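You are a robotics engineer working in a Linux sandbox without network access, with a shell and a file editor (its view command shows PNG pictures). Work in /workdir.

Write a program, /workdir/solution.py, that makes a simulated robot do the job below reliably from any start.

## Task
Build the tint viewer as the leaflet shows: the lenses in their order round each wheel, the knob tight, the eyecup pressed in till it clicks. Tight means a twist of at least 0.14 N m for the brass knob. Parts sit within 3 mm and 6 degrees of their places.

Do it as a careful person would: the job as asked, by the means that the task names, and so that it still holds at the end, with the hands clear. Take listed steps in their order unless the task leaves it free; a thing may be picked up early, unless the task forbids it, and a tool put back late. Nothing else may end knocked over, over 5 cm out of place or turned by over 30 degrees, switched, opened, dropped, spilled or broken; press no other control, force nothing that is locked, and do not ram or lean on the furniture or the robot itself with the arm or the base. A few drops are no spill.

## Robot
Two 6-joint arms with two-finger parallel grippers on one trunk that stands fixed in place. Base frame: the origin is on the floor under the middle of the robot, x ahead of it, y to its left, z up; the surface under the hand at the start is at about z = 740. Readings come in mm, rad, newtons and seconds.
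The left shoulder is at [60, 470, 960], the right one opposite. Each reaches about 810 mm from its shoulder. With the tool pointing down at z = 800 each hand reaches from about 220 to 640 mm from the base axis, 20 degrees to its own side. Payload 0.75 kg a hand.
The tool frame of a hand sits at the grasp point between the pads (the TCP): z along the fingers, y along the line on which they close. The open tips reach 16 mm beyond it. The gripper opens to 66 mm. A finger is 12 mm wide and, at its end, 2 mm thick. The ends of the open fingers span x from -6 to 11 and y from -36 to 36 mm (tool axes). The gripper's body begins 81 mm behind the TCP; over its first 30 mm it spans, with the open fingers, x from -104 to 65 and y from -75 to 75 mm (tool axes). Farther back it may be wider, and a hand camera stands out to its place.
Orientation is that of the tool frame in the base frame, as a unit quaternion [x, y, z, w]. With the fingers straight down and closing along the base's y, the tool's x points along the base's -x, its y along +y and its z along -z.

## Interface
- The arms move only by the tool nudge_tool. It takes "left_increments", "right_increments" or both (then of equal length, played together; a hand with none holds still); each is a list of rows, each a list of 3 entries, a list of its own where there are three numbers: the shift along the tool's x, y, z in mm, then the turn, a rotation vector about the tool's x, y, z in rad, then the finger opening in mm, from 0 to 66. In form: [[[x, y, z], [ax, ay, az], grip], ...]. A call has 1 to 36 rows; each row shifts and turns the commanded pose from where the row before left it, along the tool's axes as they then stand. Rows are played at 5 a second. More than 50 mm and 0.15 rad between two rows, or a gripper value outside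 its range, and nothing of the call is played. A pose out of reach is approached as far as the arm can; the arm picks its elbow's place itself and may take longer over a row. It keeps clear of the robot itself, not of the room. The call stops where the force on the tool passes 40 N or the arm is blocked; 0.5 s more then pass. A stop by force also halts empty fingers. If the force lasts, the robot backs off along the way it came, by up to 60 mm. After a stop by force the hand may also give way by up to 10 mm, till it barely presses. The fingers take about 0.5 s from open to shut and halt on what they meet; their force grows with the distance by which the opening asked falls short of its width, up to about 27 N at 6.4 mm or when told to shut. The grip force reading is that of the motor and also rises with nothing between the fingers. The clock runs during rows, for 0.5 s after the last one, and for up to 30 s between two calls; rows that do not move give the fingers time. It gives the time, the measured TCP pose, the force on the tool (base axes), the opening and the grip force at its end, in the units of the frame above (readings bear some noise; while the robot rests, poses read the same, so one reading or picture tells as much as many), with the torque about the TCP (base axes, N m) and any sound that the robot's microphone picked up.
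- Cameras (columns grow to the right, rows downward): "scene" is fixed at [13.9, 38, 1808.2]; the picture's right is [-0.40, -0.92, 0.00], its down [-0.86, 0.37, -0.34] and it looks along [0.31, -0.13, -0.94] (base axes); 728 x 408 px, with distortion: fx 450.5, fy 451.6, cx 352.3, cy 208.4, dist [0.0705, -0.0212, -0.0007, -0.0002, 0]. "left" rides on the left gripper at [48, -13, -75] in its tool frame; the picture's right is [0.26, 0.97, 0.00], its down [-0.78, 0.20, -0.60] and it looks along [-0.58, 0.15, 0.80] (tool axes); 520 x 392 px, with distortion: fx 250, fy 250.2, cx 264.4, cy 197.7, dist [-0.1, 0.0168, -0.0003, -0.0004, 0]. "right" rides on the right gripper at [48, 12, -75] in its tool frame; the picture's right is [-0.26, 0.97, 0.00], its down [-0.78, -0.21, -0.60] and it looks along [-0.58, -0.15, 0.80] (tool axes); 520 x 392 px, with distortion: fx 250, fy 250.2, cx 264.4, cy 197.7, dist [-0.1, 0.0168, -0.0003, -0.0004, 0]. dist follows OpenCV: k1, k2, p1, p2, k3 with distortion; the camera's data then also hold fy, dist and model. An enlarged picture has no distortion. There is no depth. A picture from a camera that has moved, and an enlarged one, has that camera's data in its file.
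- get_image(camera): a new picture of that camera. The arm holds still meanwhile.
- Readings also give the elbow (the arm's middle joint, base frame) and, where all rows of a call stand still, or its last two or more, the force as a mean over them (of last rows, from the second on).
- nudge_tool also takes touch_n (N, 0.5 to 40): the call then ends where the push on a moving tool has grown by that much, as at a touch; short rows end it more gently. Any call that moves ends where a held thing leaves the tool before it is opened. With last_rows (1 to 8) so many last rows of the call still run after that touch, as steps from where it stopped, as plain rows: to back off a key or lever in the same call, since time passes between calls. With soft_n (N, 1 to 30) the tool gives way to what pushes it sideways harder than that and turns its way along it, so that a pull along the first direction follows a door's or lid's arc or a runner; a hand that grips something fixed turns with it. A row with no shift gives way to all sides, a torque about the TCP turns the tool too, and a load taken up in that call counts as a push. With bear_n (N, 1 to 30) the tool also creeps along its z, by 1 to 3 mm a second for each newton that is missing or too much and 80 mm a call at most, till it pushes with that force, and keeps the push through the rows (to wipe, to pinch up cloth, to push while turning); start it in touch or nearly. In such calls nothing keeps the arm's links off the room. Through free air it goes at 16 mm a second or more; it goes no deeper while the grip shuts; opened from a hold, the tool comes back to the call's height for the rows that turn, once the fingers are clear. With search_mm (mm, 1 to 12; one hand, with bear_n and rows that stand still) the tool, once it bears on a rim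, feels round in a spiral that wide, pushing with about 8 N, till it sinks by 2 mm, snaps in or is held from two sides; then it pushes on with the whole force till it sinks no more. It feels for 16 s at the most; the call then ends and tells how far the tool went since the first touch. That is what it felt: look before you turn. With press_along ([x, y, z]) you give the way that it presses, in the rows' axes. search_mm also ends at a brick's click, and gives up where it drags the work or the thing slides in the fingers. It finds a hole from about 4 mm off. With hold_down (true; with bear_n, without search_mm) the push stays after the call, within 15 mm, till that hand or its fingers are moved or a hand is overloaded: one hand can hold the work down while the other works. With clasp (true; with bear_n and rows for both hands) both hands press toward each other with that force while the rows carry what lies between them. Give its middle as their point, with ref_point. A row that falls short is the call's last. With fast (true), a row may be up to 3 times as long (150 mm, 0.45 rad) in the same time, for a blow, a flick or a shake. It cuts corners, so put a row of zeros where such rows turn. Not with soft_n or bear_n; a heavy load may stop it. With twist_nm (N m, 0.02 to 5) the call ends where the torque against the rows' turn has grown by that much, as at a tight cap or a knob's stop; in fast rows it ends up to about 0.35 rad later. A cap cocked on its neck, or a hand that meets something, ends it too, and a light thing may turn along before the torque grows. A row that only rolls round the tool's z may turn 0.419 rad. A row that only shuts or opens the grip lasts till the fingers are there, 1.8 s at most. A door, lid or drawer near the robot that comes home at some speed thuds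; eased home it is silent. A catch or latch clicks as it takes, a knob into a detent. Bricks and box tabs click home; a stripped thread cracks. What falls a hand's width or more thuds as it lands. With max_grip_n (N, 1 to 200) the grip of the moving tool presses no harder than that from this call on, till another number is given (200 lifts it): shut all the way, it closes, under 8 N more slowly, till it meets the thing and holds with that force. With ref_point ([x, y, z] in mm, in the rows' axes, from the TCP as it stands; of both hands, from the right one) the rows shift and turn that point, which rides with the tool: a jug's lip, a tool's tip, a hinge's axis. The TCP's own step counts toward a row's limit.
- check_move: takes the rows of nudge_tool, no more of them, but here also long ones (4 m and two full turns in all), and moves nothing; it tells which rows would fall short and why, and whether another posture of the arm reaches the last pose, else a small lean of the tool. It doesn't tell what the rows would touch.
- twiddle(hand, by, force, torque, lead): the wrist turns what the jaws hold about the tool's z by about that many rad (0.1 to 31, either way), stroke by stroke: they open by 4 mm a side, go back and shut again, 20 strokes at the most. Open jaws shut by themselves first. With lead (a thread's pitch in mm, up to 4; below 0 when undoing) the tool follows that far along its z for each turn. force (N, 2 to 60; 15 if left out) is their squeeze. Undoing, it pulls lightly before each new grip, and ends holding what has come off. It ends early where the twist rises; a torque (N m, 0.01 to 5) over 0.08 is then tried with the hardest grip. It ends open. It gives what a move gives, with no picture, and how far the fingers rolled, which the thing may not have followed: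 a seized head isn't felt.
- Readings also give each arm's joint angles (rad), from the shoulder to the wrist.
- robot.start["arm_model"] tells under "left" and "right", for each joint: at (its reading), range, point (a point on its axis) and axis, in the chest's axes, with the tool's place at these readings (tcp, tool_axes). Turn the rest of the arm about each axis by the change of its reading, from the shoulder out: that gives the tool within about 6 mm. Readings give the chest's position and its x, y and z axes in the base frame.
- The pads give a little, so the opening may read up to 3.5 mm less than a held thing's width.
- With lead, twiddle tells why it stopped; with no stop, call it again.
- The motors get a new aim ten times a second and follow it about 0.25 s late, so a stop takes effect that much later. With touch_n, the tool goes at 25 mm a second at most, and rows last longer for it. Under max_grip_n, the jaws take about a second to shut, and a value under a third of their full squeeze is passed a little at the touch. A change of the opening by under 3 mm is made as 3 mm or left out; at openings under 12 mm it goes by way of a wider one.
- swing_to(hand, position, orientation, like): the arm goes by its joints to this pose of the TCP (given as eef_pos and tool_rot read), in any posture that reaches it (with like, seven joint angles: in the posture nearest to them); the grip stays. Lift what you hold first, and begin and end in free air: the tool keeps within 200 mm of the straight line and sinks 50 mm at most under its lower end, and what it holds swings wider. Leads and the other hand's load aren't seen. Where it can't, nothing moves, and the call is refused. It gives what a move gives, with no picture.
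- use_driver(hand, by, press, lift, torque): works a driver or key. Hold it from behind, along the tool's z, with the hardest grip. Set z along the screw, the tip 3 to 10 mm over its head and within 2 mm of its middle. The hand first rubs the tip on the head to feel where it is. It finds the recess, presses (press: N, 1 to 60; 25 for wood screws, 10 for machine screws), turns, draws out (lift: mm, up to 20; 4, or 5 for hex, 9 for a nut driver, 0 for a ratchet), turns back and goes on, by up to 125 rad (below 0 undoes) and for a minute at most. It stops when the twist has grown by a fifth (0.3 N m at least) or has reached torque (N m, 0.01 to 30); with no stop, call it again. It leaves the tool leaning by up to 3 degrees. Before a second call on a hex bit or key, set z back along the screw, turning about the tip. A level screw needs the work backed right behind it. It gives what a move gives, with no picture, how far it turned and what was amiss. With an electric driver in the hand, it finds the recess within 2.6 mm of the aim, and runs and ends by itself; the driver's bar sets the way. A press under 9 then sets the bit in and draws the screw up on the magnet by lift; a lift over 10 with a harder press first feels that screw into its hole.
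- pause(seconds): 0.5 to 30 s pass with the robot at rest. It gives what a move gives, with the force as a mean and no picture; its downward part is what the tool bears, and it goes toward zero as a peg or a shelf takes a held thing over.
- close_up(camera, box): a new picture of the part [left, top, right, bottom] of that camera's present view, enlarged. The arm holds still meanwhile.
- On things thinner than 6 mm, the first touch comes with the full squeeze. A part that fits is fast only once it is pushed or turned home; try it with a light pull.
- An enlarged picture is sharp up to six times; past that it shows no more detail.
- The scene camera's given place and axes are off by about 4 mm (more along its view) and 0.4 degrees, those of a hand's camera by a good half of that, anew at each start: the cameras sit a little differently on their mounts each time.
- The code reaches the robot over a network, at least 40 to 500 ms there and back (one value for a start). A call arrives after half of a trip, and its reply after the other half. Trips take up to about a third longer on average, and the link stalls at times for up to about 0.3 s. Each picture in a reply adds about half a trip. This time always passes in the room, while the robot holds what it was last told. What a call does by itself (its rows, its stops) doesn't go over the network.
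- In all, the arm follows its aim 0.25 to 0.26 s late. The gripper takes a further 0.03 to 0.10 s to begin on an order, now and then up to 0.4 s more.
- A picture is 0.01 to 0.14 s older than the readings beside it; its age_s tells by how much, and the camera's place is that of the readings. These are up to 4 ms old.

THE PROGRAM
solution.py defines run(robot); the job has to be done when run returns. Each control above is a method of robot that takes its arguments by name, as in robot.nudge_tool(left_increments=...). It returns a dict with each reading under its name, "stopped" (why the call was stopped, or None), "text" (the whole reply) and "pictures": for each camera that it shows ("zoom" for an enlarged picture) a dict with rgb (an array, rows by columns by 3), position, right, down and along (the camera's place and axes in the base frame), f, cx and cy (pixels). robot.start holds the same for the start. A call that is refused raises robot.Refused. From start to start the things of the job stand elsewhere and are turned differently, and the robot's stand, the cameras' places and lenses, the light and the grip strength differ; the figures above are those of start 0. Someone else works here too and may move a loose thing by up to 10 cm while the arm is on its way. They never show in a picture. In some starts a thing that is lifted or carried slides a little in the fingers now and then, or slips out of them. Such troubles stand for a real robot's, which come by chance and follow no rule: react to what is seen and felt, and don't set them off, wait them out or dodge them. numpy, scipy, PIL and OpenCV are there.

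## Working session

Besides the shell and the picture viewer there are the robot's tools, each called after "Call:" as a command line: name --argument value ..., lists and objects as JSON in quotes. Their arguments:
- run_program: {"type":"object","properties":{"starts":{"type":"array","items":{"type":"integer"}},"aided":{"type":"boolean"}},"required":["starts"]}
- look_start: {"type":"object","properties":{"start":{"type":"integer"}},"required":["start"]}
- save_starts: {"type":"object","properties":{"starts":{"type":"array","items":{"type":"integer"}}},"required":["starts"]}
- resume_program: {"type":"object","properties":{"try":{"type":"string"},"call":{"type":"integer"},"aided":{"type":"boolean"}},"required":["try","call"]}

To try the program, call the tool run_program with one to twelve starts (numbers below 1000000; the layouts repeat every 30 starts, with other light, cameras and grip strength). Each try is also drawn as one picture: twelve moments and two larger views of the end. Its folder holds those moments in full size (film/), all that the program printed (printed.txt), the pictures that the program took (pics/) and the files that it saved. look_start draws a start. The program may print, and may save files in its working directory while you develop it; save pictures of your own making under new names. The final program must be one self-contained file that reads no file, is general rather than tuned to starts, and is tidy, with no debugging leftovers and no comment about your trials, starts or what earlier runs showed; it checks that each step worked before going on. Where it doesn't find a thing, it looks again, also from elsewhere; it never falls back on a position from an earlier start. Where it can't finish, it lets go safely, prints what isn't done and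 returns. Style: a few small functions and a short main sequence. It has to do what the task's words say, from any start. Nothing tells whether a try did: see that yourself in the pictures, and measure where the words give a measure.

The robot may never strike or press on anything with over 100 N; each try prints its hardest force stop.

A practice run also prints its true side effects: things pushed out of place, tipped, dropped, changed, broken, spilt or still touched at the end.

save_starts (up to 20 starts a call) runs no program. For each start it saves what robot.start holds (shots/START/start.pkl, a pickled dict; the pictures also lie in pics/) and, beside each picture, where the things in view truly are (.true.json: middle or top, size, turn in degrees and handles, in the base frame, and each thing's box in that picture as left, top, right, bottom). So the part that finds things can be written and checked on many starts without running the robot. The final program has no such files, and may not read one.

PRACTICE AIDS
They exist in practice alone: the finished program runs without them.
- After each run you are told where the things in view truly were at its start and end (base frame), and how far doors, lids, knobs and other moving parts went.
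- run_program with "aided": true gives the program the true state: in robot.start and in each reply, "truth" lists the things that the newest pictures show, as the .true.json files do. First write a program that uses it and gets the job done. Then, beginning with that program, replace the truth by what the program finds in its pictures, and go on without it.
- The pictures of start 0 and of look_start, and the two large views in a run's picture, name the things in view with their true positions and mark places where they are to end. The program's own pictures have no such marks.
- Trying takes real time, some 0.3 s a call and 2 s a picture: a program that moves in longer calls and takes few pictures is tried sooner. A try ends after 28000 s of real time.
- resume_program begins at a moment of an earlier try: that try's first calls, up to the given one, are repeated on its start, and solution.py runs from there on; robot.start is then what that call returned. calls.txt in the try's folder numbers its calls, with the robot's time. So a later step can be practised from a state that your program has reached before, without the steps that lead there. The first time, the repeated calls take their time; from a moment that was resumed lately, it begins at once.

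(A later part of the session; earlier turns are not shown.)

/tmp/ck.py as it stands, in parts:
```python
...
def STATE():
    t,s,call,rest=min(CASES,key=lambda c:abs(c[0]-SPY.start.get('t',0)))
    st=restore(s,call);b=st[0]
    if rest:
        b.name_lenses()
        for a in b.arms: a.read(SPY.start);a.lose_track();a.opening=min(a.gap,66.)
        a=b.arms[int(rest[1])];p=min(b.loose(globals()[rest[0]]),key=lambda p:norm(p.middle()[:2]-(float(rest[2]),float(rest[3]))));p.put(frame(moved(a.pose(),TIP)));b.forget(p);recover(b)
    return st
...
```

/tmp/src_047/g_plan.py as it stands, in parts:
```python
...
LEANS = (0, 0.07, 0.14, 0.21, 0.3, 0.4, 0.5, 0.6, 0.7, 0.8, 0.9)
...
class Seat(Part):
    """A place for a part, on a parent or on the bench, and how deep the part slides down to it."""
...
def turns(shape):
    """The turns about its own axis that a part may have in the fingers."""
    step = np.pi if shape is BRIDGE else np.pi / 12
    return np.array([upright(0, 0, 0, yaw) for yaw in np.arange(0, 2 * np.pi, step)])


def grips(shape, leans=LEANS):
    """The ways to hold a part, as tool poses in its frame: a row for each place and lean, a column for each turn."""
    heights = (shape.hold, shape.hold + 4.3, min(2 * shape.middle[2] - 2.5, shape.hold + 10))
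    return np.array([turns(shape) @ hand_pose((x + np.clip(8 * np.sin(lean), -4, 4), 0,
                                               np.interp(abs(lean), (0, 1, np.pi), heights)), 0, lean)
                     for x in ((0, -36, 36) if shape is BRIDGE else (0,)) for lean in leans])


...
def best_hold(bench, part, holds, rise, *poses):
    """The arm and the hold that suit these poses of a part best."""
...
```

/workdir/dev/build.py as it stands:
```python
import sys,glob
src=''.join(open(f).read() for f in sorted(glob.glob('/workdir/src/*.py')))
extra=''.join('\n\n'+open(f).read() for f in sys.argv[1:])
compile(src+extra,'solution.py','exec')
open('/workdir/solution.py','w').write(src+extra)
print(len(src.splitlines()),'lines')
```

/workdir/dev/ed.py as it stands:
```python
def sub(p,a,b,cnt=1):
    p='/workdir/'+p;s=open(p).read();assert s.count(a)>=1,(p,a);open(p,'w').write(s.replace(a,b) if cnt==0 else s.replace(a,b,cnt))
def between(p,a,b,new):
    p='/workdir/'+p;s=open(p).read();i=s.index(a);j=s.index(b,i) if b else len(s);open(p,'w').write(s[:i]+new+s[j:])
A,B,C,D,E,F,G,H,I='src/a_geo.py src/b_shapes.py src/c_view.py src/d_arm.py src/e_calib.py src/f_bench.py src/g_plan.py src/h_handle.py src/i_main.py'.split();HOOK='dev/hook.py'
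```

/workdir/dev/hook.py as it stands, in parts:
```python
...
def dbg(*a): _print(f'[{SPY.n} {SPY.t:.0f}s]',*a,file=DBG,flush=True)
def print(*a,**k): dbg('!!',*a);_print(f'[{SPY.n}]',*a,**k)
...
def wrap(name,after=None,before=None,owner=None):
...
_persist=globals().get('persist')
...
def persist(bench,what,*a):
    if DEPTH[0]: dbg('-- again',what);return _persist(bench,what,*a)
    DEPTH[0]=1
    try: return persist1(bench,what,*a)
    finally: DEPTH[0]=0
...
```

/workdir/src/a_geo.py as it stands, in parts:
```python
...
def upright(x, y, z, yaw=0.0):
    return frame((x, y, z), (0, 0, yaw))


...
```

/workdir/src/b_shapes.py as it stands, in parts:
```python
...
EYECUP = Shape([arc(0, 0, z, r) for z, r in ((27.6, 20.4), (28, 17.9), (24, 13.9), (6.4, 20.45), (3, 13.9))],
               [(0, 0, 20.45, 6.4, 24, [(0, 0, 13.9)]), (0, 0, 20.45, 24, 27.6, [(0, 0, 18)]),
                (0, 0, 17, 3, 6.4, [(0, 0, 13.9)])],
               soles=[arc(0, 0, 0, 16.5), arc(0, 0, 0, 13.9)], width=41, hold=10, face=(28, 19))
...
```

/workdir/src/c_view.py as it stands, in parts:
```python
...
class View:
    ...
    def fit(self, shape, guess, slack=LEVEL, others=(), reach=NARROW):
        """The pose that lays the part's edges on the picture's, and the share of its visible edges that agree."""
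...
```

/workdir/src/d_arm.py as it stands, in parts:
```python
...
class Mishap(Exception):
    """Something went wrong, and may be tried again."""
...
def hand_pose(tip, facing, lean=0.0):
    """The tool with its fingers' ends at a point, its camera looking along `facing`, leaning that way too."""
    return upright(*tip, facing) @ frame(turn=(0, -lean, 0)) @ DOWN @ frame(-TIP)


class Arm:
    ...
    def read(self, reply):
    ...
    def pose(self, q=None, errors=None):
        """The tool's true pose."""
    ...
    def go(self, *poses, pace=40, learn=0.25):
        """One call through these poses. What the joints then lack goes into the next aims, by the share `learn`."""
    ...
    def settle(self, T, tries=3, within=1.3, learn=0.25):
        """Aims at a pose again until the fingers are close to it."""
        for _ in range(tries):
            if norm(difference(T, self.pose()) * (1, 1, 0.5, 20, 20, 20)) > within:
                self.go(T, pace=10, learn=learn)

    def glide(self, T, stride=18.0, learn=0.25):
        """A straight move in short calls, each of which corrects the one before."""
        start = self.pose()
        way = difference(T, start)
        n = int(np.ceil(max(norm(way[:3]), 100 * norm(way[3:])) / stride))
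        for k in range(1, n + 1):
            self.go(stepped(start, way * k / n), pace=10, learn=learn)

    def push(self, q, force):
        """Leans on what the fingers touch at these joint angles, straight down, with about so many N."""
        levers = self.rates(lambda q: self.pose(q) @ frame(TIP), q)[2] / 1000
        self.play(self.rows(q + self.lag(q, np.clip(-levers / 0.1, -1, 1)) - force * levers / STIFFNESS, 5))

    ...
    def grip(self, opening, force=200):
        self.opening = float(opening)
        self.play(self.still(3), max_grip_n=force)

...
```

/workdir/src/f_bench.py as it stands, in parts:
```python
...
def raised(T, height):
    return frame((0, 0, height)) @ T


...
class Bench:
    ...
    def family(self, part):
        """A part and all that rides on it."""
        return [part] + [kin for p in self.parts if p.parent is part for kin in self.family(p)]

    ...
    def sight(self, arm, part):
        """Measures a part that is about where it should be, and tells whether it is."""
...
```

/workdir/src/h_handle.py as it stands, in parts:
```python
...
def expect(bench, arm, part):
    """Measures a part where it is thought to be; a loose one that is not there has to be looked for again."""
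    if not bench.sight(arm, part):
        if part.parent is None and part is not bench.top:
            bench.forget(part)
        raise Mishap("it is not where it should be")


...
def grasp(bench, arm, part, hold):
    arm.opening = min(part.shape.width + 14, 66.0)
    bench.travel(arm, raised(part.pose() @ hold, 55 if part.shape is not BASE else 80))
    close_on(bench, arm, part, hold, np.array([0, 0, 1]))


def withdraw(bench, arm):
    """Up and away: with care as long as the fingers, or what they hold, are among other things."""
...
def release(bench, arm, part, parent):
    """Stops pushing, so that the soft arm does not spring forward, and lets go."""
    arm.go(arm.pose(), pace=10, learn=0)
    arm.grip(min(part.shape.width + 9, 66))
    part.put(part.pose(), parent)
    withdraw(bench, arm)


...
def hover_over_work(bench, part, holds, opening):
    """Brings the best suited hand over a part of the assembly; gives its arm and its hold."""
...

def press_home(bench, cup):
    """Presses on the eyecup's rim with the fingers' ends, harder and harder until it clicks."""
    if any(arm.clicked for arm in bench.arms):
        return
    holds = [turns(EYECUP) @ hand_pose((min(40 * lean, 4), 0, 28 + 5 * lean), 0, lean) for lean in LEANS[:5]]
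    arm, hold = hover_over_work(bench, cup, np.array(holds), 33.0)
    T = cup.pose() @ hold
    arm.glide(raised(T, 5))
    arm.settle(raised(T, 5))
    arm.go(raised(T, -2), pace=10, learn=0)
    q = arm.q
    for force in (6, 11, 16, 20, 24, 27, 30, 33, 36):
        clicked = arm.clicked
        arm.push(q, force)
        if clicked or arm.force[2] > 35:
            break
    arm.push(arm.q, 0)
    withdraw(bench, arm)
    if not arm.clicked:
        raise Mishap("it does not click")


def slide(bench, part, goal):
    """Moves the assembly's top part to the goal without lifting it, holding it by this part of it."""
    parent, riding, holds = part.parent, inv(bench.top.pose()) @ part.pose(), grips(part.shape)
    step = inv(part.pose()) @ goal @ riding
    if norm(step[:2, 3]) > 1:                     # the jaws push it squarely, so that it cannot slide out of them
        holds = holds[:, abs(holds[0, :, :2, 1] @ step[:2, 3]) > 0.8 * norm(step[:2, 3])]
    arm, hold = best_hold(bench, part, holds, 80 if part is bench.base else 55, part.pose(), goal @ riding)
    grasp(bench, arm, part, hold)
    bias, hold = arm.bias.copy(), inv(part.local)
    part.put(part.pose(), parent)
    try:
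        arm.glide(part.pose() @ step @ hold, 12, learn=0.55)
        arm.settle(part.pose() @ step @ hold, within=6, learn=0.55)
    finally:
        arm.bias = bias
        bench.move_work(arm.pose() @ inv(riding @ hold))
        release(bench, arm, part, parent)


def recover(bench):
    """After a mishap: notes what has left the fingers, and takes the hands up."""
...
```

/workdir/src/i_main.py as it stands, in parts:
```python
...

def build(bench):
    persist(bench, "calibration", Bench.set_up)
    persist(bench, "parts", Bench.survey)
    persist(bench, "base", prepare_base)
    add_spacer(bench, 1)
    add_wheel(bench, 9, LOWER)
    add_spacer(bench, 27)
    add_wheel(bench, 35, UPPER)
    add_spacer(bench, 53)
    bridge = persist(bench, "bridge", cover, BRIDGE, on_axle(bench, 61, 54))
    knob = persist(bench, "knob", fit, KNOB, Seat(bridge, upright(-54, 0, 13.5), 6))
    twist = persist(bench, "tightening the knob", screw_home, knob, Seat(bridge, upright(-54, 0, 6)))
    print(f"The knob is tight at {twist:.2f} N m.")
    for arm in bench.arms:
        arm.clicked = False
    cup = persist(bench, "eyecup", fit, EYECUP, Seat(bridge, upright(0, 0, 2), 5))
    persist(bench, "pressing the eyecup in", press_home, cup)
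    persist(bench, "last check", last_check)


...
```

```bash
cd /workdir && for r in runs/049_start5* runs/050_start{20,58,80,81,82,87,88,89}; do echo == $r; grep -A40 "checkpoint step.*eyecup$" $r/dbg.txt | grep -E "lower|sight EYECUP|push|snap|click" | cut -c1-130 | tail -12; done | head -150
```

```text
== runs/049_start50
[901 1716s]   sight EYECUP [-0.9 -0.2 -0.8] [ 0. -0.  0.] 0.93
[907 1723s]   sight EYECUP [-0.   0.  -0.2] [ 0. -0.  0.] 0.91
[916 1739s]   lower 8>7.8(1.4) 8>5.7(1.6) 2>3.1(1.0) -2>2.4(1.0) | [0.2 1.  2.4] [ 0.5 -0.2  0.1]
[921 1744s]   sight EYECUP [0.1 0.6 1.6] [ 4.   1.2 -0. ] 0.92
[928 1760s]   push 6 [ 0.6 -0.4 -0.6] [-0.1 -0.2 -0. ] [ 2.  -2.7 10. ] [-2.  5. 10.  1.  6. -3.] gap 33.1
[929 1761s]   TEXT heard: snap ['heard']
[929 1761s]   push 11 [-0.1  1.4 -3.4] [ 0.3  0.1 -0.1] [ 1.2 -1.6 15.2] [-2. 15. 15. -1.  7.  1.] gap 32.6
[930 1763s]   push 16 [-0.   2.3 -3.6] [ 0.6 -0.  -0.1] [ 0.3 -1.8 22.8] [-3. 28. 22.  4.  9. -2.] gap 32.0
[931 1765s]   push 0 [-0.4 -0.5  0.1] [ 0.1  0.  -0.5] [-0.8 -0.9  7.7] [-2. -9.  1. -0. -4.  5.] gap 32.2
== runs/049_start51
[885 1576s]   sight EYECUP [-2.2 -2.2 -0.1] [ 0. -0. -0.] 0.94
[891 1583s]   sight EYECUP [-0.  -0.3 -0.1] [-0. -0. -0.] 0.92
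[916 1638s]   sight EYECUP [-0.1  0.5 -0.2] [-0.   0.1 -0.1] 0.93
[923 1646s]   sight EYECUP [0.1 0.1 0.6] [-0. -0.  0.] 0.91
[931 1662s]   lower 8>8.7(0.7) 2>2.3(1.0) -2>-0.4(1.1) | [ 0.4 -1.1 -0.4] [-0.2  0.1 -0.1]
[936 1667s]   sight EYECUP [ 0.2 -1.5  0. ] [ 0. -0. -0.] 0.9
[943 1683s]   push 6 [ 0.3 -0.  -0.3] [ 0.  -0.1 -0. ] [ 1.  -1.6  9.9] [-2.  8.  6.  2.  0. -4.] gap 33.0
[944 1684s]   push 11 [ 0.3  0.4 -0.6] [ 0.  -0.1 -0. ] [ 2.1 -4.3 17.8] [-2. 19. 12.  2.  1. -3.] gap 33.0
[945 1686s]   TEXT heard: snap ['heard']
[945 1686s]   push 16 [ 0.2  0.3 -1.5] [-0.1 -0.2 -0.1] [ 2.5 -4.  22.5] [-2. 30. 16.  1.  7. -2.] gap 33.0
[946 1687s]   push 20 [-0.   0.5 -1.6] [ 0.  -0.2 -0.2] [ 3.2 -3.6 25.2] [-2. 38. 22.  3.  6. -1.] gap 33.0
[947 1689s]   push 0 [ 0.1 -0.1  0.1] [ 0.1  0.  -0. ] [-1.2  2.2  7.4] [-3. -6.  0.  2. -5. -3.] gap 33.0
== runs/049_start52
[859 1417s]   sight EYECUP [ 0.1 -0.1 -0.2] [-0. -0. -0.] 0.94
[865 1424s]   sight EYECUP [ 0.   0.2 -0.3] [-0. -0. -0.] 0.89
[873 1437s]   lower 8>8.6(1.0) 2>2.6(1.0) -2>2.1(1.1) | [-0.4  1.   2.1] [ 0.1 -0.3  0.2]
[878 1442s]   sight EYECUP [-0.5  0.1  0.4] [ 0. -0. -0.] 0.91
[884 1451s]   push 6 [ 0.  -0.  -0.3] [ 0.1 -0.  -0. ] [-1.4 -1.1 10.6] [-3.  6.  8.  2.  1. -4.] gap 33.2
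[885 1452s]   TEXT heard: snap ['heard']
[885 1452s]   push 11 [-0.3 -0.9 -1.4] [-0.   0.2  0.2] [ 0.7  1.4 16.5] [-2. 14. 14.  1.  1.  1.] gap 33.2
[886 1453s]   push 16 [-0.4 -0.9 -1.5] [-0.1  0.1  0.2] [ 1.2  2.3 22.5] [-3. 23. 21.  2.  1.  0.] gap 33.2
[887 1455s]   push 0 [-0.1  0.1  0.2] [-0.1 -0.   0.1] [0.5 1.2 6.6] [-4. -5.  1.  4. -2. -5.] gap 33.2
== runs/049_start53
[948 1644s]   sight EYECUP [-0.5 -0.9 -0.5] [ 0. -0.  0.] 0.99
[954 1650s]   sight EYECUP [-0.1  0.2  0.1] [ 0. -0.  0.] 0.96
[963 1669s]   lower 8>8.0(1.2) 2>4.3(1.6) -2>4.1(1.9) W-2>-0.0(1.1) | [-0.7  0.9 -0. ] [0.1 0.1 0.3]
[968 1674s]   sight EYECUP [-0.1  1.1  0.4] [ 0. -0.  0.] 0.98
[975 1688s]   push 6 [-0.1  0.1 -0.3] [ 0.1  0.1 -0. ] [-1.9  1.5 12.5] [-2.  8.  5. -2. -0.  0.] gap 33.2
[976 1689s]   push 11 [-0.1  0.  -0.5] [ 0.1  0.1 -0.2] [ 0.5 -0.6 17.9] [-2. 17. 15. -2. -1.  2.] gap 33.2
[977 1691s]   TEXT heard: snap ['heard']
[977 1691s]   push 16 [-0.3  0.4 -1.6] [ 0.1 -0.  -0.2] [ 1.  -1.7 24.1] [-2. 28. 17. -1.  5.  3.] gap 33.2
[978 1692s]   push 20 [-0.4  0.4 -1.6] [ 0.1 -0.  -0.3] [ 1.6 -3.4 26.8] [-2. 36. 24. -0.  5.  2.] gap 33.2
[979 1694s]   push 0 [0.1 0.2 0.2] [ 0.1  0.1 -0.1] [ 0.1 -0.8 10.1] [-2. -4. -3. -1. -2.  2.] gap 33.2
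== runs/049_start54
[983 1724s]   sight EYECUP [-0.8  0.  -0. ] [-0. -0. -0.] 0.91
[989 1731s]   sight EYECUP [ 0.1 -0.1 -0.1] [-0. -0. -0.] 0.87
[997 1743s]   lower 8>8.7(0.9) 2>3.1(0.6) -2>-0.4(1.3) | [ 0.5  1.2 -0.4] [ 0. -0.  0.]
[1002 1748s]   sight EYECUP [ 0.2  1.5 -0.3] [ 0. -0. -0.] 0.9
[1008 1756s]   push 6 [-0.1 -0.2 -0.1] [ 0.1 -0.1  0.1] [ 0.8  0.7 13. ] [ 0.  9.  3. -0.  4. -0.] gap 32.5
[1009 1758s]   push 11 [-0.3 -0.3 -0.5] [-0.1  0.1  0.1] [-1.1 -1.3 17.4] [ 0. 16. 16. -1. -2. -0.] gap 32.5
[1010 1759s]   TEXT heard: snap ['heard']
[1010 1759s]   push 16 [-0.5 -0.6 -1.2] [-0.1 -0.1  0.2] [ 0.   0.5 21.5] [-1. 30. 17.  2.  6. -0.] gap 32.5
[1011 1760s]   push 20 [-0.5 -0.6 -1.3] [-0.1 -0.2  0.2] [ 0.1  0.6 26.1] [-1. 40. 22.  4.  8. -2.] gap 32.5
[1012 1762s]   push 0 [0.  0.2 0.4] [-0.  -0.1  0. ] [0.5 1.2 9. ] [-1. -6. -3.  1.  1. -2.] gap 32.5
== runs/049_start55
[1029 1949s]   sight EYECUP [ 0.9 -0.1  0.3] [ 0. -0. -0.] 0.91
[1035 1956s]   sight EYECUP [ 0.  -0.  -0.1] [-0. -0. -0.] 0.82
[1043 1971s]   lower 8>8.5(0.6) 2>2.6(0.7) -2>-0.2(1.6) | [ 0.6  1.5 -0.2] [ 0.4 -0.4 -0. ]
[1048 1977s]   sight EYECUP [ 0.1  1.8 -0.4] [ 0. -0. -0.] 0.89
[1054 1986s]   push 6 [-0.  -0.4 -0.1] [-0. -0. -0.] [-1.1 -1.2 10.4] [ 1. 11.  0.  2.  6.  1.] gap 32.7
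[1055 1988s]   push 11 [-0.1 -0.4 -0.4] [-0.  -0.  -0.1] [ 1.9  1.9 17.6] [ 1. 21.  9.  2.  5.  0.] gap 32.7
[1056 1989s]   TEXT heard: snap ['heard']
[1056 1989s]   push 16 [-0.3 -0.7 -1.1] [-0.2  0.  -0. ] [ 1.8  2.7 20.8] [ 2. 31. 16.  3.  5. -0.] gap 32.7
[1057 1990s]   push 20 [-0.3 -0.7 -1.1] [-0.1  0.  -0.1] [ 2.3  3.1 27. ] [ 2. 40. 22.  3.  6.  0.] gap 32.7
[1058 1993s]   push 0 [0.  0.1 0.1] [-0.1 -0.  -0.1] [ 0.7  0.5 10.8] [-0. -4. -5.  2.  2. -1.] gap 32.7
== runs/049_start56
[948 1890s]   sight EYECUP [0.6 0.4 0.4] [ 0. -0. -0.] 0.93
[956 1904s]   lower 8>7.9(0.8) 2>3.0(0.2) -2>2.3(0.6) | [0.4 0.5 2.3] [ 0.1 -0.  -0.1]
[961 1910s]   sight EYECUP [0.1 0.2 1.8] [ 2.6 -5.7  0. ] 0.92
[963 1912s]   sight EYECUP [-0.2  0.3 -0.1] [-0. -0. -0.] 0.95
[969 1920s]   sight EYECUP [ 0.  -0.  -0.3] [-0. -0. -0.] 0.94
[977 1931s]   lower 8>9.0(0.4) 2>1.9(0.4) -2>-0.5(0.5) | [-0.4 -0.2 -0.5] [-0.2  0.   0.2]
[982 1937s]   sight EYECUP [ 0.2  0.2 -0.2] [-0. -0. -0.] 0.94
[988 1947s]   push 6 [-0.3 -0.1 -0.3] [-0.1 -0.   0. ] [ 0.2  1.6 12.6] [ 1.  8.  2. -0.  3.  2.] gap 32.6
[989 1948s]   TEXT heard: snap ['heard']
[989 1948s]   push 11 [-0.8 -0.1 -1.4] [-0.2 -0.   0.1] [-0.2 -0.4 16.4] [ 0. 17.  9.  1.  4.  2.] gap 32.6
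[990 1950s]   push 16 [-0.9 -0.1 -1.4] [-0.1 -0.1  0.2] [ 1.5  1.8 20.4] [ 0. 30. 14.  0.  7.  3.] gap 32.6
[991 1952s]   push 0 [0.5 0.2 0.1] [-0.1  0.  -0.1] [-0.1  0.8  9.4] [ 1. -8.  0.  0. -3.  0.] gap 32.6
== runs/049_start57
[998 1756s]   sight EYECUP [-1.4 -0.3 -0. ] [ 0. -0.  0.] 0.97
[1004 1762s]   sight EYECUP [-0.5  0.3 -0.1] [ 0. -0.  0.] 0.95
[1012 1776s]   lower 8>6.4(1.0) 2>3.7(0.7) -2>-0.2(1.2) | [-0.1  1.2 -0.2] [ 0.5 -0.1  0. ]
[1017 1782s]   sight EYECUP [0.  1.1 0.6] [ 0. -0. -0.] 0.95
[1023 1791s]   push 6 [ 0.1 -0.1 -0.5] [ 0.  -0.1 -0. ] [ 2.1  0.7 13.7] [-0.  7.  3.  3.  4. -4.] gap 32.8
[1024 1792s]   TEXT heard: snap ['heard']
[1024 1792s]   push 11 [-0.4 -0.6 -1.3] [-0.1 -0.1  0.1] [ 0.4  0.  16.1] [-0. 17. 10.  4.  3. -3.] gap 32.8
[1025 1793s]   push 16 [-0.3 -0.4 -1.5] [-0.1 -0.1  0.1] [ 3.   4.  21.9] [ 0. 27. 18.  3.  5. -2.] gap 32.8
[1026 1795s]   push 0 [ 0.  -0.1  0.5] [-0. -0. -0.] [ 0.2  0.8 10.6] [-0. -5. -3.  2. -1. -4.] gap 32.8
== runs/049_start58
== runs/049_start59
[817 1418s]   sight EYECUP [-0.5 -0.3  0.1] [ 0. -0. -0.] 0.94
[823 1424s]   sight EYECUP [ 0.1  0.2 -0.1] [-0. -0. -0.] 0.93
[831 1437s]   lower 8>8.3(0.6) 2>2.1(0.1) -2>-0.2(0.1) | [ 0.1 -0.  -0.2] [ 0.  0. -0.]
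[836 1443s]   sight EYECUP [0.4 0.7 0.2] [ 0. -0. -0.] 0.91
[842 1452s]   push 6 [-0.1 -0.4 -0.5] [-0.1  0.1 -0. ] [-1.1 -1.6 11.1] [-1.  5.  9.  0. -4. -1.] gap 33.0
[843 1453s]   push 11 [-0.  -0.5 -0.8] [-0.1  0.1  0.1] [ 0.5  1.7 17.8] [-0. 15. 18. -0. -5.  2.] gap 33.0
[844 1454s]   TEXT heard: snap ['heard']
[844 1454s]   push 16 [-0.  -0.7 -1.8] [0.  0.1 0.1] [ 2.7  2.7 22.6] [ 0. 26. 21. -1.  1.  3.] gap 32.8
[845 1455s]   push 20 [-0.  -0.8 -2. ] [ 0.1 -0.1  0.2] [ 3.3  4.9 29.2] [ 0. 37. 23. -0.  6.  4.] gap 32.8
[846 1458s]   push 0 [0.  0.2 0.5] [-0.1 -0.  -0.1] [-2.1 -0.4 10.7] [-2. -8.  3.  2. -6. -3.] gap 32.8
== runs/050_start20
[861 1427s]   sight EYECUP [ 0.1 -0.8 -0.9] [ 0. -0. -0.] 0.95
[868 1435s]   sight EYECUP [-0.2  0.1 -0.1] [ 0. -0. -0.] 0.91
[893 1487s]   sight EYECUP [ 0.1 -0.3 -0.5] [ 0. -0. -0.] 0.9
[899 1493s]   sight EYECUP [-0.4  0.4 -0.1] [ 0. -0. -0.] 0.94
[908 1508s]   lower 8>10.9(2.3) 8>8.0(1.1) 2>3.2(0.6) -2>-0.0(1.1) | [ 0.   1.1 -0. ] [ 0.2 -0.   0.1]
[913 1514s]   sight EYECUP [-0.1  0.3  0.3] [ 0. -0. -0.] 0.92
[920 1528s]   push 6 [-0.2  0.5 -0.4] [ 0.2  0.1 -0.1] [-0.8  1.2 10.5] [-2.  9.  3. -1.  4.  0.] gap 33.0
[921 1530s]   TEXT heard: snap ['heard']
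[921 1530s]   push 11 [-0.4  1.2 -1.7] [ 0.3  0.3 -0. ] [ 2.2 -2.4 15.1] [-2. 18. 13. -2.  5. -0.] gap 33.0
[922 1531s]   push 16 [-0.3  1.2 -1.8] [ 0.3  0.3 -0. ] [ 3.1 -3.2 22. ] [-2. 30. 23. -4.  7.  0.] gap 33.0
[923 1534s]   push 0 [ 0.1 -0.5  0.5] [0.2 0.3 0.1] [ 0.  -1.4  3.3] [ -2. -10.   3.  -1.  -8.  -2.] gap 33.0
== runs/050_start58
[832 1346s]   sight EYECUP [-1.3 -0.3 -0.2] [-0. -0. -0.] 0.88
[838 1352s]   sight EYECUP [0.  0.2 0.2] [-0. -0. -0.] 0.93
[846 1365s]   lower 8>9.1(0.8) 2>3.5(0.8) -2>-0.9(0.3) | [-0.3  0.  -0.9] [0.1 0.  0.5]
[851 1370s]   sight EYECUP [-0.7 -0.4  0. ] [ 0. -0. -0.] 0.9
[857 1379s]   push 6 [-0.3 -0.4 -0.1] [-0.  0.  0.] [-2.1 -1.8 11.1] [ 0. 10.  5.  1.  1.  0.] gap 32.6
[858 1380s]   TEXT heard: snap ['heard']
[858 1380s]   push 11 [-0.8 -0.6 -0.9] [-0.2  0.1  0. ] [ 0.1 -0.7 19.9] [-0. 20. 14.  3. -0. -0.] gap 32.6
[859 1382s]   push 16 [-1. -1. -1.] [-0.3  0.2  0. ] [-0.2  0.3 21.3] [ 1. 30. 24.  3. -2. -0.] gap 32.6
[860 1384s]   push 0 [-0.   0.4  0.3] [ 0. -0.  0.] [ 1.6  1.2 10.7] [-1. -6.  0.  1. -3. -0.] gap 32.6
[881 1420s] !! The eyecup has clicked, and the tint viewer is built.
== runs/050_start80
[953 1835s]   lower 8>8.3(1.6) 8>4.7(1.5) 2>2.9(0.6) -2>3.0(0.6) W-2>2.7(0.5) | [0.5 0.2 2.7] [ 0.2 -0.1  0.3]
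[958 1841s]   sight EYECUP [ 0.4 -0.6  1.8] [ 5.1  0.9 -0. ] 0.9
[961 1850s]   sight EYECUP [ 0.   0.7 -0.1] [-0.   0.1  0. ] 0.96
[967 1857s]   sight EYECUP [ 0.  -0.1 -0.1] [-0.  0.  0.] 0.9
[975 1871s]   lower 8>8.7(0.9) 2>2.9(0.8) -2>-0.0(0.7) | [ 0.1 -0.7 -0. ] [-0.2 -0.  -0. ]
[980 1877s]   sight EYECUP [-0.1 -0.9  0.2] [-0. -0. -0.] 0.94
[986 1887s]   push 6 [-0.4  0.3 -0.7] [ 0.  -0.1 -0.2] [-2.5  1.4 11.3] [ 0.  8.  4. -1.  3.  3.] gap 33.4
[987 1888s]   push 11 [-0.8  0.8 -1. ] [ 0.1 -0.1 -0.3] [ 0.6  0.7 16.4] [-0. 21.  9. -2.  7.  4.] gap 33.4
[988 1890s]   TEXT heard: snap ['heard']
[988 1890s]   push 16 [-0.6  0.6 -1.9] [ 0.1 -0.2 -0.3] [ 2.6 -3.9 20.7] [-1. 32. 16. -2. 13.  4.] gap 33.4
[989 1892s]   push 20 [-0.6  0.7 -2. ] [ 0.1 -0.1 -0.3] [ 2.7 -3.7 25.9] [-1. 41. 24. -2. 14.  4.] gap 33.4
[990 1894s]   push 0 [-0.2 -0.3  0.2] [-0.1 -0.1  0.1] [-0.4 -0.3  9.9] [ 1. -5. -6. -2.  2. -1.] gap 33.4
== runs/050_start81
[981 1877s]   sight EYECUP [-1.8 -0.4 -0.5] [-0. -0. -0.] 0.89
[987 1883s]   sight EYECUP [-0.   0.1  0. ] [-0. -0. -0.] 0.88
[996 1898s]   lower 8>9.6(1.1) 8>6.5(1.5) 2>2.7(0.8) -2>2.1(0.9) | [0.8 0.5 2.1] [ 0.3 -0.1 -0.1]
[1001 1904s]   sight EYECUP [ 0.7 -0.2  0.1] [ 0. -0. -0.] 0.9
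[1008 1919s]   push 6 [-0.1 -0.  -0.2] [ 0.  -0.  -0.1] [ 0.6 -2.5 14.4] [-3.  4.  8. -0. -2.  0.] gap 33.0
[1009 1920s]   push 11 [-0.2  0.1 -0.3] [-0.   0.  -0.1] [ 0.4 -1.3 17. ] [-3. 15. 15. -2. -1.  1.] gap 33.0
[1010 1921s]   TEXT heard: snap ['heard']
[1010 1921s]   push 16 [-0.3  0.1 -1.3] [ 0.   0.  -0.1] [ 0.6 -2.2 21.4] [-3. 25. 22. -1.  1.  0.] gap 33.0
[1011 1922s]   push 20 [-0.4  0.3 -1.4] [-0.1 -0.1 -0.2] [ 1.4 -4.8 29.8] [-3. 36. 23. -1.  6.  0.] gap 33.2
[1012 1925s]   push 0 [-0.1 -0.   0.2] [0.1 0.  0.1] [ 0.8 -0.8  9.8] [-4. -8. -0. -0. -4. -3.] gap 33.2
[1034 1969s] !! The eyecup has clicked, and the tint viewer is built.
== runs/050_start82
```

```bash
cd /workdir && cat dev/multi.py dev/raw.py dev/embeds.py; ls runs/050_start86/film; python3 dev/multi.py 3 1 050_start86:983,984,992,994:raw 049_start59:836,828:raw
```

```text
# python3 dev/multi.py cols scale run:call,call[:raw] ...
import sys,subprocess,cv2
sys.path.insert(0,'/workdir/dev');from sheet import sheet
ims=[]
for a in sys.argv[3:]:
    p=a.split(':');subprocess.run(['python3','dev/show.py',p[0],f'c[{p[1]}]','1','1']+p[2:],capture_output=True)
    im=cv2.imread('v/a.png');ims+=[im[k:k+392] for k in range(0,len(im),392)]
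sheet(ims,int(sys.argv[1]),'v/a.png',['']*len(ims),float(sys.argv[2]))
# python3 dev/raw.py RUN first last cols : the program's own pictures between two calls -> v/a.png
import sys,glob,cv2,json,numpy as np
d='/workdir/runs/'+sys.argv[1];a,b,cols=map(int,sys.argv[2:5])
ns=[int(l.split()[0]) for l in open(d+'/calls.txt') if 'close_up' in l];fs=sorted(glob.glob(d+'/pics/*zoom.png'),key=lambda f:int(f.split('/')[-1].split('_')[0]))
assert len(ns)==len(fs),(len(ns),len(fs))
w=1560//cols;T=[]
for n,f in zip(ns,fs):
    if a<=n<=b:
        j=json.load(open(f[:-3]+'json'));T.append(cv2.putText(cv2.resize(cv2.imread(f),(w,w*3//4),interpolation=cv2.INTER_AREA),f"{n} {[round(x) for x in j['position']]}",(2,14),0,0.5,(0,255,255),1))
T+=[0*T[0]]*(-len(T)%cols);cv2.imwrite('/workdir/v/a.png',np.vstack([np.hstack(T[k:k+cols]) for k in range(0,len(T),cols)]))
# python3 dev/embeds.py STEPS run:ck[:call:SHAPE:arm:x:y] ... -> /tmp/ck.py; the case is picked by the time of robot.start
import sys,base64,zlib,pickle
cases=[]
for a in sys.argv[2:]:
    run,ck,*rest=a.split(':');call=int(rest[0]) if rest else int(ck)
    L=pickle.load(open(f'runs/{run}/log.pkl','rb'));t=[e['r']['t'] for e in L if e['kind']=='call' and e['n']<=call and 't' in e['r']][-1]
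    cases.append((t,base64.b64encode(zlib.compress(open(f'runs/{run}/ck_{ck}.pkl','rb').read())).decode(),call,rest[1:]))
open('/tmp/ck.py','w').write(f'''STEPS={sys.argv[1]}
CASES={cases!r}
def STATE():
    t,s,call,rest=min(CASES,key=lambda c:abs(c[0]-SPY.start.get('t',0)))
    st=restore(s,call);b=st[0]
    if rest:
        b.name_lenses()
        for a in b.arms: a.read(SPY.start);a.lose_track();a.opening=min(a.gap,66.)
        a=b.arms[int(rest[1])];p=min(b.loose(globals()[rest[0]]),key=lambda p:norm(p.middle()[:2]-(float(rest[2]),float(rest[3]))));p.put(frame(moved(a.pose(),TIP)));b.forget(p);recover(b)
    return st
''')
print([(c[0],c[2]) for c in cases])
00_0s.png
01_53s.png
02_108s.png
03_196s.png
04_313s.png
05_490s.png
06_708s.png
07_882s.png
08_1086s.png
09_1417s.png
10_1773s.png
11_2106s.png
```

View /workdir/v/a.png

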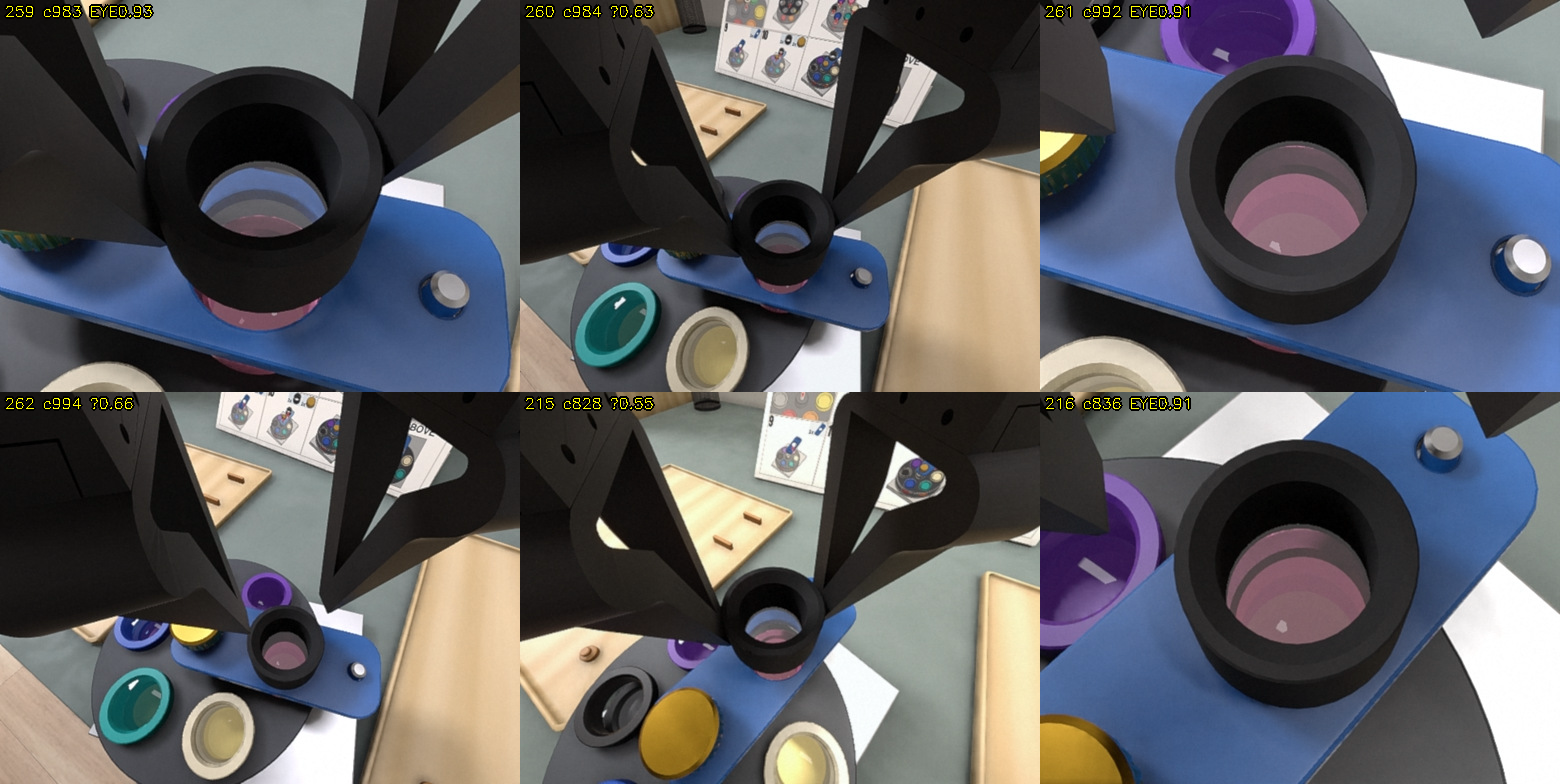

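```bash
cd /workdir && cp -r src /tmp/src_050 && python3 - <<'E'
exec(open('dev/ed.py').read())
between(H,'def press_home','def slide','''def press_home(bench, cup):
    """Presses on the eyecup's rim with the fingers' ends, harder and harder until it clicks; tells whether it did."""
    holds = [turns(EYECUP) @ hand_pose((min(40 * lean, 4), 0, 28 + 5 * lean), 0, lean) for lean in LEANS[:5]]
    arm, hold = hover_over_work(bench, cup, np.array(holds), 33.0)
    T = cup.pose() @ hold
    arm.glide(raised(T, 5))
    arm.settle(raised(T, 5))
    arm.go(raised(T, -2), pace=10, learn=0)
    q = arm.q
    for force in (6, 11, 16, 20, 23, 26):
        clicked = arm.clicked
        arm.push(q, force)
        if clicked or arm.force[2] > 33:
            break
    arm.push(arm.q, 0)
    withdraw(bench, arm)
    return arm.clicked


def is_fast(bench, part):
    """Pulls at a part with a grip so light that it slides off if the part is fast; else the part stays in the hand."""
    parent, height = part.parent, part.pose()[2, 3]
    arm, hold = best_hold(bench, part, grips(part.shape), 55, part.pose())
    grasp(bench, arm, part, hold)
    arm.grip(0, 4)
    arm.glide(raised(arm.pose(), 9))
    expect(bench, arm, part)
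    if part.pose()[2, 3] > height + 3:
        arm.grip(0)
        return False
    release(bench, arm, part, parent)
    return True


''')
between(I,'def build(bench):','    persist(bench, "calibration"','''def add_eyecup(bench, seat):
    """Fits the eyecup and presses it in; without a click it has to stand a pull, or is fitted anew."""
    cup = next((p for p in bench.family(bench.base) if p.shape is EYECUP), None) or fit(bench, EYECUP, seat)
    if not (any(arm.clicked for arm in bench.arms) or press_home(bench, cup) or is_fast(bench, cup)):
        raise Mishap("it does not click")


def build(bench):
''')
sub(I,'''    cup = persist(bench, "eyecup", fit, EYECUP, Seat(bridge, upright(0, 0, 2), 5))
    persist(bench, "pressing the eyecup in", press_home, cup)
''','''    persist(bench, "eyecup", add_eyecup, Seat(bridge, upright(0, 0, 2), 5))
''')
E
cat > /tmp/t86.py <<'E'
def _tr(r,c,b,a,p,*k):
    for t in SPY.truth or []:
        if 'eyecup' in str(t.get('name','')) or 'bridge' in str(t.get('name','')): dbg('   TRUTH',{x:y for x,y in t.items() if x!='box'})
wrap('sight',_tr,owner=Bench)
wrap('grip',lambda r,c,a,*k:dbg('   finger force',SPY.last[a.side+'_finger_force'],a.force),owner=Arm)
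wrap('glide',lambda r,c,a,*k,**kw:dbg('   glide',a.pose()[:3,3],a.force,a.gap,SPY.last[a.side+'_finger_force']),owner=Arm)
def test(robot):
    bench,res=STATE()
    cup=res[-1];bridge=cup.parent;seat=Seat(bridge,upright(0,0,2),5)
    dbg('truth',SPY.truth)
    fast=is_fast(bench,cup);print('fast',fast)
    if not fast:
        recover(bench)
        _persist(bench,'eyecup',add_eyecup,seat)
        print('clicked',[a.clicked for a in bench.arms]);print('fast',is_fast(bench,cup))
        bench.sight(bench.arms[1],cup)
E
python3 dev/embeds.py 99 050_start86:992 && python3 dev/build.py dev/hook.py /tmp/ck.py /tmp/t86.py && python3 dev/lint.py | grep -v "unused local"; cat shots/0/pics/*left*.true.json 2>/dev/null | head -30
```

```text
[(1845.1, 992)]
1854 lines
unused globals {'hole'}
unused methods set()
stored, never read set()
unknown attrs set()
long lines []
{"time_s": 0.0, "things": [{"name": "tint viewer base", "centre": [463.0, -158.0, 787.0], "size": [150.0, 190.0, 95.0], "yaw": -91.0, "tilt": 0, "foot_top_z": [740.0, 835.0], "box": [35, 42, 164, 139]}, {"name": "white spacer", "centre": [289.0, 34.0, 755.0], "size": [26.0, 26.0, 8.0], "yaw": -90.0, "tilt": 0, "foot_top_z": [751.0, 759.0], "box": [252, 6, 275, 33]}, {"name": "white spacer", "centre": [359.0, 34.0, 755.0], "size": [26.0, 26.0, 8.0], "yaw": -90.0, "tilt": 0, "foot_top_z": [751.0, 759.0], "box": [241, 71, 263, 95]}, {"name": "white spacer", "centre": [289.0, -294.0, 755.0], "size": [26.0, 26.0, 8.0], "yaw": -90.0, "tilt": 0, "foot_top_z": [751.0, 759.0]}, {"name": "lens wheel", "centre": [483.0, 180.0, 754.0], "size": [160.0, 160.0, 18.0], "yaw": -90.0, "tilt": 0, "foot_top_z": [745.0, 763.0], "box": [278, 135, 378, 223]}, {"name": "red tint lens", "centre": [357.0, -424.0, 752.0], "size": [40.0, 40.0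, 14.0], "yaw": -90.0, "tilt": 0, "foot_top_z": [745.0, 759.0]}, {"name": "orange tint lens", "centre": [271.0, 295.0, 747.0], "size": [40.0, 40.0, 14.0], "yaw": -6.0, "tilt": 0, "foot_top_z": [740.0, 754.0], "box": [447, 44, 485, 82]}, {"name": "yellow tint lens", "centre": [287.0, -356.0, 752.0], "size": [40.0, 40.0, 14.0], "yaw": -90.0, "tilt": 0, "foot_top_z": [745.0, 759.0]}, {"name": "green tint lens", "centre": [357.0, 96.0, 752.0], "size": [40.0, 40.0, 14.0], "yaw": -90.0, "tilt": 0, "foot_top_z": [745.0, 759.0], "box": [284, 75, 317, 109]}, {"name": "brown tint lens", "centre": [287.0, 164.0, 752.0], "size": [40.0, 40.0, 14.0], "yaw": -90.0, "tilt": 0, "foot_top_z": [745.0, 759.0], "box": [353, 26, 391, 67]}, {"name": "grey tint lens", "centre": [413.0, -291.0, 752.0], "size": [40.0, 40.0, 14.0], "yaw": -158.0, "tilt": 0, "foot_top_z": [745.0, 759.0], "box": [-7, 63, 25, 99]}, {"name": "lens wheel", "centre": [483.0, -440.0, 754.0], "size": [160.0, 160.0, 18.0], "yaw": -90.0, "tilt": 0, "foot_top_z": [745.0, 763.0]}, {"name": "blue tint lens", "centre": [357.0, 232.0, 752.0], "size": [40.0, 40.0, 14.0], "yaw": -90.0, "tilt": 0, "foot_top_z": [745.0, 759.0], "box": [379, 100, 412, 132]}, {"name": "teal tint lens", "centre": [269.0, -550.0, 749.0], "size": [40.0, 40.0, 14.0], "yaw": 10.0, "tilt": 9, "foot_top_z": [739.0, 760.0]}, {"name": "cream tint lens", "centre": [357.0, 164.0, 752.0], "size": [40.0, 40.0, 14.0], "yaw": -90.0, "tilt": 0, "foot_top_z": [745.0, 759.0], "box": [334, 87, 366, 121]}, {"name": "pink tint lens", "centre": [356.0, -497.0, 752.0], "size": [40.0, 40.0, 14.0], "yaw": -91.0, "tilt": 0, "foot_top_z": [745.0, 759.0]}]}
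```

Call:
resume_program --try "050_start86" --call 992 --aided true

```text
start 86: the program ran to its end; ended at 2424 s after 443 calls; force stops 0; side effects: tint eyecup is still touched; picture: runs/051_start86/film.png
truly, at the start (base frame, mm): tint viewer base middle [534.0, -24.0, 787.0], turned 176.0 degrees; white spacer middle [389.0, 134.0, 755.0], turned -90.0 degrees; white spacer middle [459.0, 134.0, 755.0], turned -90.0 degrees; white spacer middle [391.0, -191.0, 755.0], turned -92.0 degrees; lens wheel middle [583.0, 280.0, 754.0], turned -90.0 degrees; red tint lens middle [526.0, -177.0, 752.0], turned 32.0 degrees; orange tint lens middle [387.0, 332.0, 752.0], turned -90.0 degrees; yellow tint lens middle [388.0, -253.0, 752.0], turned -92.0 degrees; green tint lens middle [457.0, 196.0, 752.0], turned -90.0 degrees; brown tint lens middle [366.0, 271.0, 752.0], turned -139.0 degrees; grey tint lens middle [453.0, -391.0, 752.0], turned -92.0 degrees; lens wheel middle [581.0, -343.0, 754.0], turned -92.0 degrees; blue tint lens middle [457.0, 332.0, 752.0], turned -90.0 degrees; teal tint lens middle [384.0, -389.0, 752.0], turned -92.0 degrees; cream tint lens middle [457.0, 264.0, 752.0], turned -90.0 degrees; pink tint lens middle [458.0, -255.0, 752.0], turned -92.0 degrees
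truly, at the end (base frame, mm): tint viewer base middle [397.0, -41.0, 787.0], turned -166.0 degrees; white spacer middle [392.0, -22.0, 760.0], turned -109.0 degrees; white spacer middle [392.0, -22.0, 812.0], turned 158.0 degrees; lens wheel middle [392.0, -22.0, 773.0], turned -106.0 degrees; red tint lens middle [379.0, 31.0, 771.0], turned 4.0 degrees; orange tint lens middle [341.0, -7.0, 771.0], turned -32.0 degrees; yellow tint lens middle [353.0, -59.0, 771.0], turned -91.0 degrees; green tint lens middle [405.0, -74.0, 771.0], turned -77.0 degrees; brown tint lens middle [444.0, -37.0, 771.0], turned 143.0 degrees; grey tint lens middle [431.0, 16.0, 771.0], turned -95.0 degrees; lens wheel middle [392.0, -22.0, 799.0], turned -45.0 degrees; blue tint lens middle [378.0, 30.0, 797.0], turned -132.0 degrees; teal tint lens middle [340.0, -8.0, 797.0], turned -151.0 degrees; cream tint lens middle [354.0, -61.0, 797.0], turned -173.0 degrees; pink tint lens middle [406.0, -74.0, 797.0], turned -47.0 degrees; purple tint lens middle [444.0, -36.0, 797.0], turned -108.0 degrees
[1005] fast False
[1048] eyecup: it does not click
[1091] eyecup: it does not click
[1133] eyecup: it is not where it should be
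[1176] eyecup: it does not click
[1218] eyecup: it does not click
[1261] eyecup: it does not click
[1304] eyecup: it does not click
[1347] eyecup: it does not click
[1390] eyecup: it does not click
[1435] eyecup: it does not click
[1435] Traceback (most recent call last):
  File "solution.py", line 1957, in run
    try: (globals().get('test') or (resume if 'STATE' in globals() else _run))(SPY)
         ~~~~~~~~~~~~~~~~~~~~~~~~~~~~~~~~~~~~~~~~~~~~~~~~~~~~~~~~~~~~~~~~~~~~~^^^^^
  File "solution.py", line 2009, in test
    _persist(bench,'eyecup',add_eyecup,seat)
    ~~~~~~~~^^^^^^^^^^^^^^^^^^^^^^^^^^^^^^^^
  File "solution.py", line 1713, in persist
    raise Unfinished(f"{what}: {trouble}")
<run_path>.Unfinished: eyecup: it does not click

[1435] real 1185 s, cpu 58 s
```

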